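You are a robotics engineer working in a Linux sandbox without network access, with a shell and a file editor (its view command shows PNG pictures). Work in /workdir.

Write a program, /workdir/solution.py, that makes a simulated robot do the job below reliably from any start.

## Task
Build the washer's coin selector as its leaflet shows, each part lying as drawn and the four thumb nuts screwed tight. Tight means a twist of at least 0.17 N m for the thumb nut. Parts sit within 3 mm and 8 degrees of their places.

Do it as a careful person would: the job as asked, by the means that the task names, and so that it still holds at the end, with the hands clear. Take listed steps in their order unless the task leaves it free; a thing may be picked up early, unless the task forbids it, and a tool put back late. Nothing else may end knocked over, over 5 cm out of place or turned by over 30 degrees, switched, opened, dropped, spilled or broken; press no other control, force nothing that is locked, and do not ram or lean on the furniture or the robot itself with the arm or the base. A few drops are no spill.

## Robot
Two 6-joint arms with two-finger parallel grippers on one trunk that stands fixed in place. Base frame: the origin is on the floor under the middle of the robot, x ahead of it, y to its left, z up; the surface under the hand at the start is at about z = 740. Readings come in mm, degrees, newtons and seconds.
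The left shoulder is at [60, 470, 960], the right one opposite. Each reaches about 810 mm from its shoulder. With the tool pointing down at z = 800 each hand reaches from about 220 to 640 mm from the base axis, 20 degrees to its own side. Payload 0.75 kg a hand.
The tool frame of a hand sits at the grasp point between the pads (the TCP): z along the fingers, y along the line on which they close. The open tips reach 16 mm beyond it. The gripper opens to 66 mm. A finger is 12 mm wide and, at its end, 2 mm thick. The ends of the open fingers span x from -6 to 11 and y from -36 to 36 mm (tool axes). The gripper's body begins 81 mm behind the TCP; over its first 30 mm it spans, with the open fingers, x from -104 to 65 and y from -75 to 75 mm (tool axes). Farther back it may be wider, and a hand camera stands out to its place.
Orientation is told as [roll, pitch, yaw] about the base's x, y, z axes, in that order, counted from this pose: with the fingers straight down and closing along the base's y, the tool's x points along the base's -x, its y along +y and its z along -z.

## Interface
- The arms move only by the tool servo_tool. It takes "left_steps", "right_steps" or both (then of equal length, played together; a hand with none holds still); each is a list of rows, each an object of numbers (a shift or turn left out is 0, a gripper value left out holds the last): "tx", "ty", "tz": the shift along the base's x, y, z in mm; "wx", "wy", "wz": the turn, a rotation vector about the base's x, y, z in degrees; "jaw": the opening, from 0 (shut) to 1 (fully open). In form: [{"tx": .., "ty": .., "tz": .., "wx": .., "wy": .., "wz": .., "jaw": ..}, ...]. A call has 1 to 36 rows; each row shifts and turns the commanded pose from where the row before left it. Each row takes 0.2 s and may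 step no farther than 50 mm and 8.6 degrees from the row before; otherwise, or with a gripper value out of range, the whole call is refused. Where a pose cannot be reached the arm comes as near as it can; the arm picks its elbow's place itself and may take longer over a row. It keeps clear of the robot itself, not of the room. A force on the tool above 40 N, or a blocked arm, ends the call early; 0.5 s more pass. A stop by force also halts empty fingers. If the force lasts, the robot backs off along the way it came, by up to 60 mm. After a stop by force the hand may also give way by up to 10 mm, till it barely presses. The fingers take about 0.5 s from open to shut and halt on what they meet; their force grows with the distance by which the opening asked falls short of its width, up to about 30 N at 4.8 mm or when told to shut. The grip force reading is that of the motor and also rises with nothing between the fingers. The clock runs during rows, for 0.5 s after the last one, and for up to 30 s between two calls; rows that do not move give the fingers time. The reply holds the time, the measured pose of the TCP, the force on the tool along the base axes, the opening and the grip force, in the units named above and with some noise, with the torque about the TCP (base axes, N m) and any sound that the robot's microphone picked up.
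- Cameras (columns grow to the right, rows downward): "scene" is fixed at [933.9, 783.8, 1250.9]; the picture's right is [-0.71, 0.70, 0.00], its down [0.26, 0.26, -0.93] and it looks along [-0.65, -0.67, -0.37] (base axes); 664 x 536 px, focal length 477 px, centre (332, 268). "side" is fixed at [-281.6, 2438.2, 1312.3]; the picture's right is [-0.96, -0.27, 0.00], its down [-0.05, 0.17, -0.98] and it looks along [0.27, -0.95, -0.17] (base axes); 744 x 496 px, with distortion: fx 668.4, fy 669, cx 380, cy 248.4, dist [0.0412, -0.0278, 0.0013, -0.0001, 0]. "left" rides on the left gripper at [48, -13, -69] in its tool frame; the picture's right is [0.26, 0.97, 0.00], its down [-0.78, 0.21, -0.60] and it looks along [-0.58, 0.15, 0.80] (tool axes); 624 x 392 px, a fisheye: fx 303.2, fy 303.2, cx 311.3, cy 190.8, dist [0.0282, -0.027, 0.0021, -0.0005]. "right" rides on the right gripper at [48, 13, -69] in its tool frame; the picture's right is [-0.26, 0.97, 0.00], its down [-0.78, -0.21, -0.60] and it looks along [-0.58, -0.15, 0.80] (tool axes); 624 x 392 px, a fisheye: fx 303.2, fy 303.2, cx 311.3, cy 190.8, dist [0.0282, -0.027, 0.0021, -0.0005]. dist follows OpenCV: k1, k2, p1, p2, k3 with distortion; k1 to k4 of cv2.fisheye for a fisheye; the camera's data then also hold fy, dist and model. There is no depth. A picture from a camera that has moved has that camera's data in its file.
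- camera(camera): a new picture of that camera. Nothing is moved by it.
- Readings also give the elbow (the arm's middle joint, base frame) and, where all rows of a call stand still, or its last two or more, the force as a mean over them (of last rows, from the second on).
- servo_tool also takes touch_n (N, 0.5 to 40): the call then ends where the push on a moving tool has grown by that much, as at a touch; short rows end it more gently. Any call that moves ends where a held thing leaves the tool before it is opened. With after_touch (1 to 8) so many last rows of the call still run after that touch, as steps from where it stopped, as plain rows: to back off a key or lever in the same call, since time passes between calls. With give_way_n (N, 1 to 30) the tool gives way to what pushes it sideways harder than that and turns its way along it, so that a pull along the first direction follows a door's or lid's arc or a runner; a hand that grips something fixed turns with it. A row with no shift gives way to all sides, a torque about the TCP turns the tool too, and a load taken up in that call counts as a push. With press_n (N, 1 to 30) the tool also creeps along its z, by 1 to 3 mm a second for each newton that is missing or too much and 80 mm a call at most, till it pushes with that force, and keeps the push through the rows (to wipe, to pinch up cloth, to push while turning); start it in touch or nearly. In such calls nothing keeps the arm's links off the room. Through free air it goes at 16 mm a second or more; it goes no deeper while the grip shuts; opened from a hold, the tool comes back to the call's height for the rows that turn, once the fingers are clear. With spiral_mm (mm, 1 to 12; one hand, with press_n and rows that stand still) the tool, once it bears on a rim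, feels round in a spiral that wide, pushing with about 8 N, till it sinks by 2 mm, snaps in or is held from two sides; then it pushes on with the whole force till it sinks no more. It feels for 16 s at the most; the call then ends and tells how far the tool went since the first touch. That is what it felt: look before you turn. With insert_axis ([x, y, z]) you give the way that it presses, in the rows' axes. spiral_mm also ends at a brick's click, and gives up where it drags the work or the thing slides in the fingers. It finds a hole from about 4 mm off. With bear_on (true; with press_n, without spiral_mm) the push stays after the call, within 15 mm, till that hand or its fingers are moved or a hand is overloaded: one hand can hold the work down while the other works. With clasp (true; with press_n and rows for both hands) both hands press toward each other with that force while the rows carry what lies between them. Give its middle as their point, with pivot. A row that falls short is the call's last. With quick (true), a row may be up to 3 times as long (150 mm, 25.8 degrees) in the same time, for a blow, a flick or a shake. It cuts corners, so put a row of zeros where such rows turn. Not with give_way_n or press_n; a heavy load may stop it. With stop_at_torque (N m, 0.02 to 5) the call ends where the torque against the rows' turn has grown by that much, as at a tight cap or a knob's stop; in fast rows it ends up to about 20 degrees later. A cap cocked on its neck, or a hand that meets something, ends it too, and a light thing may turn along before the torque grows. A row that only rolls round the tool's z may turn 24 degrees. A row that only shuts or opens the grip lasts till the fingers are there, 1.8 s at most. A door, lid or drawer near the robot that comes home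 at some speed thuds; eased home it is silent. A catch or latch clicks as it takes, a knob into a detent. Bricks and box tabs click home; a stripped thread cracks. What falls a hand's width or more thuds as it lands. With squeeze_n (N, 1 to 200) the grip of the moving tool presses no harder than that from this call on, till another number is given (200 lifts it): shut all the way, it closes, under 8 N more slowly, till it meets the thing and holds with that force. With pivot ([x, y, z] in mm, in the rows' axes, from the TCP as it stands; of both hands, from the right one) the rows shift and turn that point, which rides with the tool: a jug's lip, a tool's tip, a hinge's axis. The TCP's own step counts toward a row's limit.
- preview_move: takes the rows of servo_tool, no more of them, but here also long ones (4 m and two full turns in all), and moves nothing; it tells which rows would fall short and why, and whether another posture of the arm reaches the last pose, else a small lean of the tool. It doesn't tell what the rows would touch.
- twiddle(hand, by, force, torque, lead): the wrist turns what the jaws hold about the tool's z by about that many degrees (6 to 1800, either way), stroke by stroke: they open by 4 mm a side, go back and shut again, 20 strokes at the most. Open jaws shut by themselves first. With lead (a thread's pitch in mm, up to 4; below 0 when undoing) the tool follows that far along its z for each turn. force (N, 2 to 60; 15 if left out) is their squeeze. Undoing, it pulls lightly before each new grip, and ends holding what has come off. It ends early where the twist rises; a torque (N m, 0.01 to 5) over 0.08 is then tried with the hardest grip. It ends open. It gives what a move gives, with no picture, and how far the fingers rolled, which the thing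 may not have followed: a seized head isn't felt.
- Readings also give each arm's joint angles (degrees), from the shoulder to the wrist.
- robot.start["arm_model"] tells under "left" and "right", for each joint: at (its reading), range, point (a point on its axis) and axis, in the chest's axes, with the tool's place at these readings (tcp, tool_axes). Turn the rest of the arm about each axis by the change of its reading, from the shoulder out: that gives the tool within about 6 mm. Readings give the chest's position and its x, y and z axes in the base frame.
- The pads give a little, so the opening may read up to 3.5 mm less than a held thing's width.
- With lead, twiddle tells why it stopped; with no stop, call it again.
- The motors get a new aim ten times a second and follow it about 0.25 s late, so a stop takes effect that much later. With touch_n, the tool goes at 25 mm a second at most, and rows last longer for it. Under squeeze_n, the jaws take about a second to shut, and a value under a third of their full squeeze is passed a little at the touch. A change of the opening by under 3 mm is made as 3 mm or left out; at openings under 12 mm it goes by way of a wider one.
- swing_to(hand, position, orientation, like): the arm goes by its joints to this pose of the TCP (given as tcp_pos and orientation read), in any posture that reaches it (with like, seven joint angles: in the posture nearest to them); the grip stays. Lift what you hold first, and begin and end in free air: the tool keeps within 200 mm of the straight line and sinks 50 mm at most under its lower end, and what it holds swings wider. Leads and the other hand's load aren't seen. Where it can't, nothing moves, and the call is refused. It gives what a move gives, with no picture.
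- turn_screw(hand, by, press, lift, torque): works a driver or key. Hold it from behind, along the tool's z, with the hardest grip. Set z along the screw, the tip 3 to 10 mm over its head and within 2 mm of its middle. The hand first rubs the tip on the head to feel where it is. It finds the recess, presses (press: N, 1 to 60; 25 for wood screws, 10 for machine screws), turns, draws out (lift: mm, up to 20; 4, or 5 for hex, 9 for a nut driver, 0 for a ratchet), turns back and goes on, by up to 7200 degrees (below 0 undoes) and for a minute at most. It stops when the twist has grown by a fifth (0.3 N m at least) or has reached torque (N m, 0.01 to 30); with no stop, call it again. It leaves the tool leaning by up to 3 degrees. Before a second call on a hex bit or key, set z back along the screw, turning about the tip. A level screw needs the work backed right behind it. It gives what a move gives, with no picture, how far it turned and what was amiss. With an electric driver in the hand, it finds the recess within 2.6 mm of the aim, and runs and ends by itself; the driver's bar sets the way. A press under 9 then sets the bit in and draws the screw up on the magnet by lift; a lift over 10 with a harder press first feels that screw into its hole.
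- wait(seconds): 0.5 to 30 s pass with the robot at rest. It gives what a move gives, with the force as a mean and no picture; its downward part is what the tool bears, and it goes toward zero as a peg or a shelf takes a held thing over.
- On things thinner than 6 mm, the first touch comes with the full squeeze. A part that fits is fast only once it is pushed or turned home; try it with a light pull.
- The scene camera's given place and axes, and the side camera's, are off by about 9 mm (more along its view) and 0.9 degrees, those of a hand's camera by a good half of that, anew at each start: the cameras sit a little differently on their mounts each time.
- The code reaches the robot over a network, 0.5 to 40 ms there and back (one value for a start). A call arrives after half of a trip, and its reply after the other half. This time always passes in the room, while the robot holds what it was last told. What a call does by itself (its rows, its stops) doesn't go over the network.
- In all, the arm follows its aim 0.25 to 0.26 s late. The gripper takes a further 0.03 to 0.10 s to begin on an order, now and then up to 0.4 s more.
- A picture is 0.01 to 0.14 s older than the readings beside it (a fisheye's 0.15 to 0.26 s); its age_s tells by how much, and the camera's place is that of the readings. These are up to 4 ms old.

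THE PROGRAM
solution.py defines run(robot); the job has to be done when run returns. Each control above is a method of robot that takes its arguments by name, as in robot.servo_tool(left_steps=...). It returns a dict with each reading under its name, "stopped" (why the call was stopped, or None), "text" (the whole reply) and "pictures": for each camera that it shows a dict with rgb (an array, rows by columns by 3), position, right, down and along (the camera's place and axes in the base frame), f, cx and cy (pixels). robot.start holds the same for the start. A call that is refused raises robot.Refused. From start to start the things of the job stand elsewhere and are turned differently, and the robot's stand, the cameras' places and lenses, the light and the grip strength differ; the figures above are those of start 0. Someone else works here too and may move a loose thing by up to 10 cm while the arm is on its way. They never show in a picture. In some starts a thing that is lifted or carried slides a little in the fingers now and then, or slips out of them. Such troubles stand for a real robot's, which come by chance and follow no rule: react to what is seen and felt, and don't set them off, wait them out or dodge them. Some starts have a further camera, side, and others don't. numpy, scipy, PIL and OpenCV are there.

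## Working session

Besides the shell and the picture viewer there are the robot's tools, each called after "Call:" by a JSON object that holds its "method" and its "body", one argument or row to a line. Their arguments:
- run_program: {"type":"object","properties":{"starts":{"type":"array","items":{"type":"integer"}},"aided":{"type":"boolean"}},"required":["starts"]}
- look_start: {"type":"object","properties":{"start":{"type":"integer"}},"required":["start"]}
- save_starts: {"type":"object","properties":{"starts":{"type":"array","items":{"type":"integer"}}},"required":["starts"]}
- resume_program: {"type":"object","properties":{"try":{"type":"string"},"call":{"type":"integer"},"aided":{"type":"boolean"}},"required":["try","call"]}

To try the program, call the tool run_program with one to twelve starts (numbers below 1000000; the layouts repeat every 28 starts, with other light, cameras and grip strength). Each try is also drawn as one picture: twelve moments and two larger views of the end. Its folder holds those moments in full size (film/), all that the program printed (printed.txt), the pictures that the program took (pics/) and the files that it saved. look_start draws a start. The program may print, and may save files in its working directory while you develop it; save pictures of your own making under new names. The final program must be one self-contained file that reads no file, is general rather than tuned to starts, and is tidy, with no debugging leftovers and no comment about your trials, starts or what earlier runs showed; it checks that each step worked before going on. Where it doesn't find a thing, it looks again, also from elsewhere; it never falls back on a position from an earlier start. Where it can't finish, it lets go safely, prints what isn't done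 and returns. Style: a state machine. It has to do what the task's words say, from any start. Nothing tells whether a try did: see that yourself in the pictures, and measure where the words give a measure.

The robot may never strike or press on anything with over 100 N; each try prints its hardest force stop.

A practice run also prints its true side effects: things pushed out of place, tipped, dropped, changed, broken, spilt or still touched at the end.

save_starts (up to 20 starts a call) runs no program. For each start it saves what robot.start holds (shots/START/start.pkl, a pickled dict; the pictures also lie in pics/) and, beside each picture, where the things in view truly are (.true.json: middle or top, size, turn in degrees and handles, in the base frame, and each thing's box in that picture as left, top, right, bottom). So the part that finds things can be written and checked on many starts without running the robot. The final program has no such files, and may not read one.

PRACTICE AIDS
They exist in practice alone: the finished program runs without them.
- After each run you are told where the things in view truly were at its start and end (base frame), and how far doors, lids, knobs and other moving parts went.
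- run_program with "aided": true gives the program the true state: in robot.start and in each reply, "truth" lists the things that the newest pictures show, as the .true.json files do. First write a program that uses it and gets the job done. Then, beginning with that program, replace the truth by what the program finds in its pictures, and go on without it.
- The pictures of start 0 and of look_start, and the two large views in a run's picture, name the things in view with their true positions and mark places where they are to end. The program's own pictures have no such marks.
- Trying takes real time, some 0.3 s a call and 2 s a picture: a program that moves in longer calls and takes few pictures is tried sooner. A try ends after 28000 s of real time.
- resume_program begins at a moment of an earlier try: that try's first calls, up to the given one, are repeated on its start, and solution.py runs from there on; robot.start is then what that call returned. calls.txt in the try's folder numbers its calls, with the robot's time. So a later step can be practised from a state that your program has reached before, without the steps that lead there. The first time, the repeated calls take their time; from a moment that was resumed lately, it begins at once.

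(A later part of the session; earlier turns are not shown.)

```bash
cd /workdir; ls; wc -l src/*
```

```text
Vs.pkl
Vs2.pkl
Vs3.pkl
an1.py
an2.py
an3.py
an4.py
an5.py
an6.py
ba2.py
ba_finger.py
ba_parts.py
ba_plate.py
ba_plate2.py
base_exp.py
build.py
cam.py
dev.py
exp1.py
exp1a.py
exp2.py
exp3.py
exp4.py
exp5.py
exp6.py
harness.py
kin.py
lib0.py
old_d_arm.py
pics
places.pkl
rec.pkl
runs
shots
solution.py
src
start0
sv.py
t1.py
t10.py
t11.py
t12.py
t13.py
t2.py
t3.py
t4.py
t5.py
t6.py
t7.py
t8.py
t9.py
tr.py
truth_tab.py
vw.py
  241 src/a_geometry.py
  177 src/b_models.py
  169 src/c_vision.py
  243 src/d_arm.py
  119 src/e_calibration.py
  140 src/f_world.py
  288 src/g_plans.py
  218 src/h_finding.py
 1595 total
```

```bash
cd /workdir; cat src/a_geometry.py src/b_models.py
```

```text
"""Builds the washer's coin selector as its leaflet shows.

Lengths are in mm and angles in degrees. A pose is a 4 x 4 matrix.
"""
import os
from functools import lru_cache

os.environ.setdefault("OPENBLAS_NUM_THREADS", "1")

import cv2
import numpy as np
from scipy.optimize import linear_sum_assignment
from scipy.spatial import ConvexHull, cKDTree
from scipy.spatial.transform import Rotation

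# ------------------------------------------------------------------------------------------------ poses

EX, EY, EZ = np.eye(3)
TOOL_DOWN = np.diag([-1.0, 1.0, -1.0])


def unit(v):
    v = np.asarray(v, float)
    return v / np.maximum(np.linalg.norm(v, axis=-1, keepdims=True), 1e-9)


def spin(vector):
    """Rotation matrix of a rotation vector in degrees."""
    return cv2.Rodrigues(np.radians(np.asarray(vector, float)))[0]


def spin_vector(R):
    return Rotation.from_matrix(R).as_rotvec(degrees=True)


def angle(a, b):
    return float(np.degrees(np.arccos(np.clip(unit(a) @ unit(b), -1, 1))))


def heading(v):
    return float(np.degrees(np.arctan2(v[1], v[0])))


def wrap(degrees):
    return (degrees + 180) % 360 - 180


def pose(R=np.eye(3), t=(0, 0, 0)):
    T = np.eye(4)
    T[:3, :3], T[:3, 3] = R, t
    return T


def inverse(T):
    return pose(T[:3, :3].T, -T[:3, :3].T @ T[:3, 3])


def carry(T, points):
    return np.asarray(points, float) @ T[:3, :3].T + T[:3, 3]


def shifted(T, offset):
    return pose(T[:3, :3], T[:3, 3] + offset)


def turned(T, vector, about):
    R = spin(vector)
    return pose(R @ T[:3, :3], R @ (T[:3, 3] - about) + about)


def nudged(T, step):
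    """T after a step of three turns about its own origin and three shifts."""
    return pose(spin(step[:3]) @ T[:3, :3], T[:3, 3] + step[3:])


def step_between(A, B):
    """The step with which nudged() takes A to B."""
    return np.r_[spin_vector(B[:3, :3] @ A[:3, :3].T), B[:3, 3] - A[:3, 3]]


def lever(offset):
    """The matrix that turns a step of a body about one point into the same step about the point `offset` away."""
    A = np.eye(6)
    A[3:, :3] = np.radians(np.cross(np.eye(3), offset)).T
    return A


def aligning(a, b):
    """The smallest rotation that takes direction a to direction b."""
    axis = np.cross(a, b)
    if np.linalg.norm(axis) < 1e-6:
        axis = np.cross(a, EY if abs(a[1]) < 0.9 else EX)
    return spin(unit(axis) * angle(a, b))


def stiffness(turn_sd, shift_sd, axes=np.eye(3)):
    """Weights of a pose prior whose standard deviations are given along the columns of axes."""
    W = np.zeros((6, 6))
    W[:3, :3] = axes.T / np.broadcast_to(turn_sd, 3)[:, None]
    W[3:, 3:] = axes.T / np.broadcast_to(shift_sd, 3)[:, None]
    return W


# ------------------------------------------------------------------------------------------------ shapes

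class Solid:
    """A convex body, kept as its corners and its bounding planes."""

    def __init__(self, corners):
        self.corners = np.asarray(corners, float)
        self.planes = np.unique(ConvexHull(self.corners).equations.round(4), axis=0)
        self.middle = (self.corners.min(0) + self.corners.max(0)) / 2
        self.reach = np.linalg.norm(self.corners - self.middle, axis=1).max()

    def distance(self, points):
        """Distance from the surface, negative inside; too small beside corners."""
        return (points @ self.planes[:, :3].T + self.planes[:, 3]).max(-1)

    def hides(self, eye, points, margin):
        start = self.planes[:, :3] @ eye + self.planes[:, 3] - margin
        slope = (points - eye) @ self.planes[:, :3].T
        cut = -start / np.where(np.abs(slope) < 1e-9, 1e-9, slope)
        enter = np.where(slope < 0, cut, 0).max(1)
        leave = np.where(slope >= 0, cut, 1).min(1)
        return np.maximum(enter, 0) < np.minimum(leave, 1)


def edge_samples(a, b, n1, n2, radius, spacing):
    """Rows of (corner point, tangent, the two faces' normals, rounding radius, side) along a straight edge."""
    a, b = np.asarray(a, float), np.asarray(b, float)
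    count = max(1, int(np.linalg.norm(b - a) / spacing))
    share = (np.arange(count) + 0.75) / (count + 0.5)
    rest = np.r_[unit(b - a), n1, n2, radius, 0]
    return np.c_[a + share[:, None] * (b - a), np.tile(rest, (count, 1))]


def ring_samples(u, v, r, z, up, outward, radius, spacing):
    count = max(12, int(2 * np.pi * r / spacing))
    a = np.arange(count) * 2 * np.pi / count
    out = np.c_[np.cos(a), np.sin(a), 0 * a]
    return np.c_[out * r + [u, v, z], np.cross(EZ, out), np.tile(EZ * up, (count, 1)), out * outward,
                 np.full(count, radius), np.zeros(count)]


class Prism(Solid):
    """An upright prism over a convex outline that runs anticlockwise."""

    def __init__(self, outline, z0, z1, radius=0.3, spacing=2.0):
        ring = np.c_[np.asarray(outline, float), np.zeros(len(outline))]
        super().__init__(np.r_[ring + z0 * EZ, ring + z1 * EZ])
        following = np.roll(ring, -1, 0)
        out = unit(np.cross(following - ring, EZ))
        rows = []
        for a, b, n, before in zip(ring, following, out, np.roll(out, 1, 0)):
            rows += [edge_samples(a + z1 * EZ, b + z1 * EZ, EZ, n, radius, spacing),
                     edge_samples(a + z0 * EZ, b + z0 * EZ, -EZ, n, radius, spacing),
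                     edge_samples(a + z0 * EZ, a + z1 * EZ, before, n, radius, spacing)]
        self.edges = np.vstack(rows)


class Cylinder(Solid):
    def __init__(self, u, v, r, z0, z1, radius=0.3, spacing=2.0):
        a = np.arange(16) * np.pi / 8
        ring = np.c_[u + r * np.cos(a), v + r * np.sin(a), 0 * a]
        super().__init__(np.r_[ring + z0 * EZ, ring + z1 * EZ])
        flank = edge_samples([u, v, z0], [u, v, z1], 0 * EZ, 0 * EZ, r, spacing)
        side = np.eye(14)[13]
        self.edges = np.vstack([ring_samples(u, v, r, z1, 1, 1, radius, spacing),
                                ring_samples(u, v, r, z0, -1, 1, radius, spacing), flank + side, flank - side])


def rectangle(u, v, width, depth):
    return np.array([[-1, -1], [1, -1], [1, 1], [-1, 1]]) * [width / 2, depth / 2] + [u, v]


def block(u, v, width, depth, z0, z1, **style):
    return Prism(rectangle(u, v, width, depth), z0, z1, **style)


def bore(u, v, diameter, z0, z1):
    """The two rims of a through hole."""
    return np.r_[ring_samples(u, v, diameter / 2, z1, 1, -1, 0.2, 1.3),
                 ring_samples(u, v, diameter / 2, z0, -1, -1, 0.2, 1.3)]


def painted(outline, z, spacing=2.5):
    """The border of a flat mark on a top face."""
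    ring = np.c_[outline, np.full(len(outline), z)]
    return np.vstack([edge_samples(a, b, EZ, EZ, 0, spacing) for a, b in zip(ring, np.roll(ring, -1, 0))])


class Shape:
    """A rigid thing made of convex solids, with the edges by which it is found in pictures."""

    def __init__(self, solids, marks=(), plain=()):
        self.solids = list(solids) + list(plain)
        rows = []
        for solid in solids:
            E = solid.edges
            probes = [E[:, :3] + 0.3 * (E[:, 6:9] - E[:, 9:12]), E[:, :3] + 0.3 * (E[:, 9:12] - E[:, 6:9])]
            buried = np.zeros(len(E), bool)
            for other in self.solids:
                if other is not solid:
                    buried |= (other.distance(probes[1]) < 0) | (other.distance(E[:, :3]) < -0.1)
            rows.append(E[~buried])
        self.edges = np.vstack(rows + list(marks) + [np.zeros((0, 14))])
        self.corners = np.vstack([solid.corners for solid in self.solids] or [self.edges[:, :3]])
        self.reach = np.linalg.norm(self.corners, axis=1).max()

    def distance(self, points):
        return np.min([solid.distance(points) for solid in self.solids], axis=0)

    def hides(self, eye, points, margin=0.0):
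        hidden = np.zeros(len(points), bool)
        way = unit(points - eye)
        for solid in self.solids:
            offset = solid.middle - eye
            near = offset @ offset - (way @ offset) ** 2 < (solid.reach + margin + 0.1) ** 2
            near &= ~hidden
            if near.any():
                hidden[near] = solid.hides(eye, points[near], margin)
        return hidden

    def outline(self, eye):
        """For an eye in the shape's frame: each edge sample's seen point, its outward direction where it is a
        silhouette (else zero), and whether the shape itself leaves it visible."""
        E = self.edges
        corner, tangent, n1, n2, radius, side = E[:, :3], E[:, 3:6], E[:, 6:9], E[:, 9:12], E[:, 12:13], E[:, 13]
        to_eye = unit(eye - corner)
        sees1, sees2 = (n1 * to_eye).sum(1) > 0, (n2 * to_eye).sum(1) > 0
        across = unit(np.cross(tangent, to_eye))
        across *= np.where(side != 0, side, np.sign((across * (n1 + n2)).sum(1)))[:, None]
        silhouette = (sees1 != sees2) | (side != 0)
        centre = corner - radius * (n1 + n2) / np.maximum(1 + (n1 * n2).sum(1, keepdims=True), 0.2)
        points = centre + radius * np.where(silhouette[:, None], across, unit(n1 + n2))
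        probe = np.where((side != 0)[:, None], points + 0.1 * across, corner + 0.1 * (n1 + n2))
        visible = sees1 | sees2 | (side != 0)
        visible[visible] = ~self.hides(eye, probe[visible])
        return points, across * silhouette[:, None], visible




# ------------------------------------------------------------------------------------------------ the kit

TABLE, MAT, PLATE_TOP = 740.0, 751.0, 761.0
STUDS = [(-83, 53), (83, 53), (-83, -53), (83, -53)]
STUD_TOP, COVER_TOP, PIN_TOP, POCKET_TOP = 35.0, 20.0, 11.0, 4.0
WEDGE = np.array([(-13, -12), (13, -12), (0, 12)], float)


def seat(u, v, w, turn=0.0):
    """A pose on the plate, whose frame has u to the right, v away from the robot and w up from its top face."""
    return pose(spin(turn * EZ), (u, v, w))


class Grip:
    """A way to hold a part: the fingers close along `across` on the point `middle`, `width` apart."""

    def __init__(self, middle, across, width, cost=0.0):
        self.middle, self.across, self.width, self.cost = np.array(middle, float), unit(across), width, cost


class Kind:
    """A sort of part. Its frame lies in the middle of its box, with z up as it sits in the selector.

    `twins` are the turns that leave it looking the same; a round part may also be turned freely about z.
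    `catch` is the height of the pins or walls that take it."""

    def __init__(self, name, tint, shape, seats, catch, grips, twins=(), is_round=False, holes=()):
        self.name, self.tint, self.shape, self.seats, self.catch = name, tint, shape, seats, catch
        self.grips, self.is_round, self.holes = grips, is_round, holes
        self.twins = [np.eye(4)] + [pose(spin(turn)) for turn in twins]
        self.half_height = -shape.corners[:, 2].min()


def drilled(solids, holes, diameter=5.7, z0=-7.0, z1=7.0):
    return Shape(solids, [bore(u, v, diameter, z0, z1) for u, v in holes])


def round_grips(diameter, length):
    return [Grip((0, 0, 0), EX, diameter), Grip((0, 0, 0), EZ, length, 0.5)]


def bar_grips(across, width, offsets, height=0.0):
    return [Grip((offset, 0, height), across, width, abs(offset) / 12) for offset in offsets]


# A tint is a range of hue, saturation and value.
RED, ORANGE = [(-15, 16), (0.25, 1), (0.1, 1)], [(12, 46), (0.5, 1), (0.15, 1)]
BRASS, YELLOW = [(22, 68), (0.5, 1), (0.1, 1)], [(40, 70), (0.3, 1), (0.2, 1)]
GREEN, BLUE = [(90, 140), (0.28, 1), (0.08, 1)], [(185, 235), (0.25, 1), (0.1, 1)]
WHITE, STEEL, DARK = [(-90, 270), (0, 0.38), (0.45, 1)], [(-90, 110), (0, 0.62), (0.15, 1)], [(-90, 115), (0, 0.55), (0, 0.6)]
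FLIP, HALF_TURNS = [180 * EX], [180 * EZ, 180 * EX, 180 * EY]
ROLLER = Kind("roller", WHITE, drilled([Cylinder(0, 0, 9, -7, 7, 0.6)], [(0, 0)]), [seat(34, 30, 7)], PIN_TOP,
              round_grips(18, 14), FLIP, True, [(0, 0)])
SHORT_RAMP = Kind("short ramp", ORANGE, drilled([block(0, 0, 48, 12, -7, 7, radius=0.4)], [(-15, 0), (15, 0)]),
                  [seat(38, -12, 7, 18)], PIN_TOP,
                  bar_grips(EY, 12, (0, -12, 12)) + bar_grips(EZ, 14, [0]) + [Grip((0, 0, 0), EX, 48, 0.7)], HALF_TURNS,
                  holes=[(-15, 0), (15, 0)])
LONG_RAMP = Kind("long ramp", BRASS, drilled([block(0, 0, 68, 12, -7, 7, radius=0.2)], [(-24, 0), (24, 0)]),
                 [seat(-33, 28, 7, -14)], PIN_TOP, bar_grips(EY, 12, (0, -12, 12, -22, 22)) + bar_grips(EZ, 14, [0]), HALF_TURNS,
                 holes=[(-24, 0), (24, 0)])
ANVIL = Kind("anvil", STEEL, Shape([block(0, 0, 14, 22, -7, 7, radius=0.8)]), [seat(82, 12, 7)],
             POCKET_TOP, [Grip((0, 0, 0), EX, 14), Grip((0, 0, 0), EY, 22, 0.3), Grip((0, 0, 0), EZ, 14)], HALF_TURNS)
MAGNET = Kind("magnet", DARK, Shape([Cylinder(0, 0, 8, -7, 7, 1.0)]), [seat(6, 53, 7)], POCKET_TOP,
              round_grips(16, 14), FLIP, True)
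PARTING_WEDGE = Kind("wedge", RED, Shape([Prism(WEDGE, -7, 7, 0.2)]), [seat(0, -47, 7)], POCKET_TOP,
                     [Grip((0, 0, 0), EY, 24), Grip((0, -3, 0), EZ, 14)], [180 * EY])
SWITCH = Kind("switch", DARK, drilled([block(0, -1.5, 30, 16, -7, 7, radius=0.4), block(-8, 8, 6, 3, -3, 3)],
                                        [(-9, -1.5), (9, -1.5)]), [seat(46, -44.5, 7)], PIN_TOP,
              [Grip((0, -1.5, 0), EX, 30), Grip((5, -1.5, 0), EY, 16, 0.3), Grip((0, -1.5, 0), EZ, 14)],
              holes=[(-9, -1.5), (9, -1.5)])
LEVER = Kind("lever", GREEN, drilled([Cylinder(21, 0, 8, -7, 7, 0.4), block(-2, 0, 44, 8, -7, 7, radius=0.4),
                                        block(-26, 0, 6, 20, -7, 7, radius=1.0)], [(21, 0)]),
             [seat(-87, -8, 7)], PIN_TOP,
             bar_grips(EY, 8, (3, -8)) + [Grip((0, 0, 0), EX, 58, 1.5), Grip((0, 0, 0), EZ, 14)], FLIP, holes=[(21, 0)])
CRADLE = Kind("cradle", BLUE, drilled([Cylinder(-10, -4.5, 8, -7, 7, 0.4), block(4, -4.5, 28, 8, -7, 7, radius=0.4),
                                         block(-10, 4, 8, 17, -7, 7, radius=0.4)], [(-10, -4.5)]),
              [seat(-23, -13.5, 7)], PIN_TOP,
              [Grip((8, -4.5, 0), EY, 8), Grip((0, -4.5, 0), EX, 36, 0.7), Grip((-10, 0, 0), EY, 25, 0.7),
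               Grip((-6, -4.5, 0), EZ, 14)], holes=[(-10, -4.5)])
SPACER = Kind("spacer", YELLOW, drilled([Cylinder(0, 0, 7, -8, 8, 0.6)], [(0, 0)], 6.8, -8.0, 8.0),
              [seat(u, v, 8) for u, v in STUDS], STUD_TOP, round_grips(14, 16), FLIP, True, [(0, 0)])
NUT = Kind("nut", BRASS,
           drilled([Cylinder(0, 0, 12.4, -2.4, 6.5, 1.2), Cylinder(0, 0, 6.5, -6.5, -2.4)], [(0, 0)], 5.5, -6.5, 6.5),
           [seat(u, v, COVER_TOP + 6.5) for u, v in STUDS], STUD_TOP, [Grip((0, 0, 2), EX, 25), Grip((0, 0, 0), EZ, 13, 0.5)], (), True, [(0, 0)])
COVER = Kind("cover", DARK,
             Shape([block(0, 0, 50, 12, -7, 11, radius=0.8)],
                   [painted(rectangle(0, 0, 194, 134), -7.2, 7.0)]
                   + [ring_samples(u, v, 3.75, -7.2, 1, -1, 0, 2.0) for u, v in STUDS]),
             [seat(0, 0, 27)], STUD_TOP, bar_grips(EY, 12, (0, -12, 12), 4) + [Grip((0, 0, 4), EX, 50, 0.3)], [180 * EZ], holes=STUDS)
COVER.half_height = 11.0
LEAFLET_STEPS = [[ROLLER, SHORT_RAMP, LONG_RAMP], [ANVIL, MAGNET, PARTING_WEDGE], [SWITCH, LEVER, CRADLE],
                 [SPACER], [COVER], [NUT]]
KINDS = [kind for step in LEAFLET_STEPS for kind in step]


def pocket(inner, outer):
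    """The rims and feet of a pocket's wall."""
    rows = []
    for outline, sign in ((inner, -1), (outer, 1)):
        ring = np.c_[outline, np.zeros(len(outline))]
        for a, b in zip(ring, np.roll(ring, -1, 0)):
            n = sign * unit(np.cross(b - a, EZ))
            rows += [edge_samples(a + POCKET_TOP * EZ, b + POCKET_TOP * EZ, EZ, n, 0, 2.7),
                     edge_samples(a, b, n, n, 0, 2.7)]
    return np.vstack(rows)


def widened(outline, by):
    along = unit(np.roll(outline, -1, 0) - outline)
    out = along[:, ::-1] * [1, -1]
    before = np.roll(out, 1, 0)
    return outline + by * (out + before) / (1 + (out * before).sum(1, keepdims=True))


def base_plate():
    """The plate's shape, and the solids on it that the fingers have to keep clear of."""
    fine = dict(radius=0.05, spacing=2.3)
    solids = [Cylinder(u, v, 3, 14.8, STUD_TOP, 1.7, 2.7) for u, v in STUDS]
    solids += [Cylinder(u, v, 2.9, 0, 15.8, **fine) for u, v in STUDS]
    for kind in (ROLLER, SHORT_RAMP, LONG_RAMP, SWITCH, LEVER, CRADLE):
        solids += [Cylinder(*carry(kind.seats[0], [u, v, 0])[:2], 2.5, 0, 9.9, **fine) for u, v in kind.holes]
    solids += [block(u, v + side * 6.3, 5.8, 2.2, 0, 4, **fine) for u, v in ((-11, -18), (-90, -8)) for side in (1, -1)]
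    solids += [block(-47.4 + side * 15, 63.4, 3, 6.8, 0, 7.8, **fine) for side in (1, -1)]
    around = np.arange(20) * np.pi / 10
    pockets = [rectangle(82, 12, 14, 22), 8 * np.c_[np.cos(around), np.sin(around)] + (6, 53), WEDGE + (0, -47)]
    marks = [pocket(widened(outline, 0.55), widened(outline, 2.65)) for outline in pockets]
    marks += [painted(rectangle(*label), 0, 2.7) for label in ((-47.4, 62.2, 26.6, 8.3), (-45, -61, 30, 8), (45, -61, 30, 8))]
    slab = block(0, 0, 193.6, 133.9, -10.3, -0.15, radius=3.3, spacing=5.3)
    return Shape(solids + [slab], marks), solids + [slab] + [Prism(widened(p, 2.65), 0, POCKET_TOP) for p in pockets]


PLATE, PLATE_SOLIDS = base_plate()
PLATE_BLOCK = Shape([], plain=[block(0, 0, 194, 134, -10, 2)] + PLATE_SOLIDS[:4])

# The bench is told in the frame of the mat's top face, with u to the right and v away from the robot.
MAT_HALF = np.array([450.0, 170.0])
MAT_GREEN = Shape([], [painted(rectangle(0, 0, 890, 330), 0, 6.0)])
MAT_SLAB = Shape([], plain=[block(0, 0, 898, 338, -11, -2.5)])
BATTENS = Shape([block(-275, 90 + side * 35, 150, 10, 0, 14) for side in (1, -1)])
BASKET = Shape([block(428, 295, 304, 200, -11, 80, spacing=6.0)], plain=[block(428, 320, 304, 150, -11, 130)])
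LEAFLET = Shape([], [painted(rectangle(0, 160, 420, 320), 0, 8.0)], plain=[block(0, 160, 420, 330, -20, -0.5)])
LEAFLET_SLOPE = 60.0

# ------------------------------------------------------------------------------------------------ the gripper

FULL_OPENING = 66.0
CLEAR_HEIGHT = 820.0
GRIPPER_BODY = Solid([(x, y, z) for x in (-104, 65) for y in (-75, 75) for z in (-81, -150)])
CAMERA_BODY = Solid([(x, y, z) for x, z in ((66, -56), (30, -83), (44, -101), (80, -74)) for y in (-38, 38)])
GRIPPER_SKIN = np.array([(x, y, z) for x in np.linspace(-104, 65, 8) for y in np.linspace(-75, 75, 6) for z in (-81, -150)])
GRIPPER_CORNERS = np.r_[GRIPPER_BODY.corners, CAMERA_BODY.corners, [(x, y, 16) for x in (-2, 9) for y in (-35, 35)]]
FINGER_NEAR_EDGE = np.array([(8.41, 1.88, 16), (19.64, 25.79, -40)])
FINGER_FAR_EDGE = np.array([(-1.31, 0.03, 16), (-26.33, 6.79, -55)])
FINGER_TIP_EDGE = np.array([(-1.2, 0.02, 15.65), (8.3, 0.14, 15.92)])


def on_finger(points, side, opening):
    return (np.array(points, float) + [0, opening / 2, 0]) * [1, side, 1]


@lru_cache(maxsize=None)
def fingers(opening):
    """Both fingers in the tool's frame, each as a blade and the thick root behind it."""
    blade = [*FINGER_NEAR_EDGE, *FINGER_FAR_EDGE, (8.4, 0, 16), (-1.3, 2, 16), (19.6, 5, -40), (-26, 22, -55)]
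    root = [(x, y, z) for y in (6, 26) for x, z in ((20, -38), (26, -48), (26, -58), (10, -85), (-38, -85), (-26, -55))]
    return Shape([], plain=[Solid(on_finger(part, side, opening)) for side in (1, -1) for part in (blade, root)])


def finger_edges(opening):
    """The straight edges of the fingers that a hand camera sees against the room."""
    marks = []
    for side in (1, -1):
        for (a, b), spacing in ((FINGER_NEAR_EDGE, 2.4), (FINGER_FAR_EDGE, 2.8), (FINGER_TIP_EDGE, 1.2)):
            marks.append(edge_samples(*on_finger([a + 0.05 * (b - a), a + 0.85 * (b - a)], side, opening), EX, EX, 0, spacing))
    return Shape([], marks)
```

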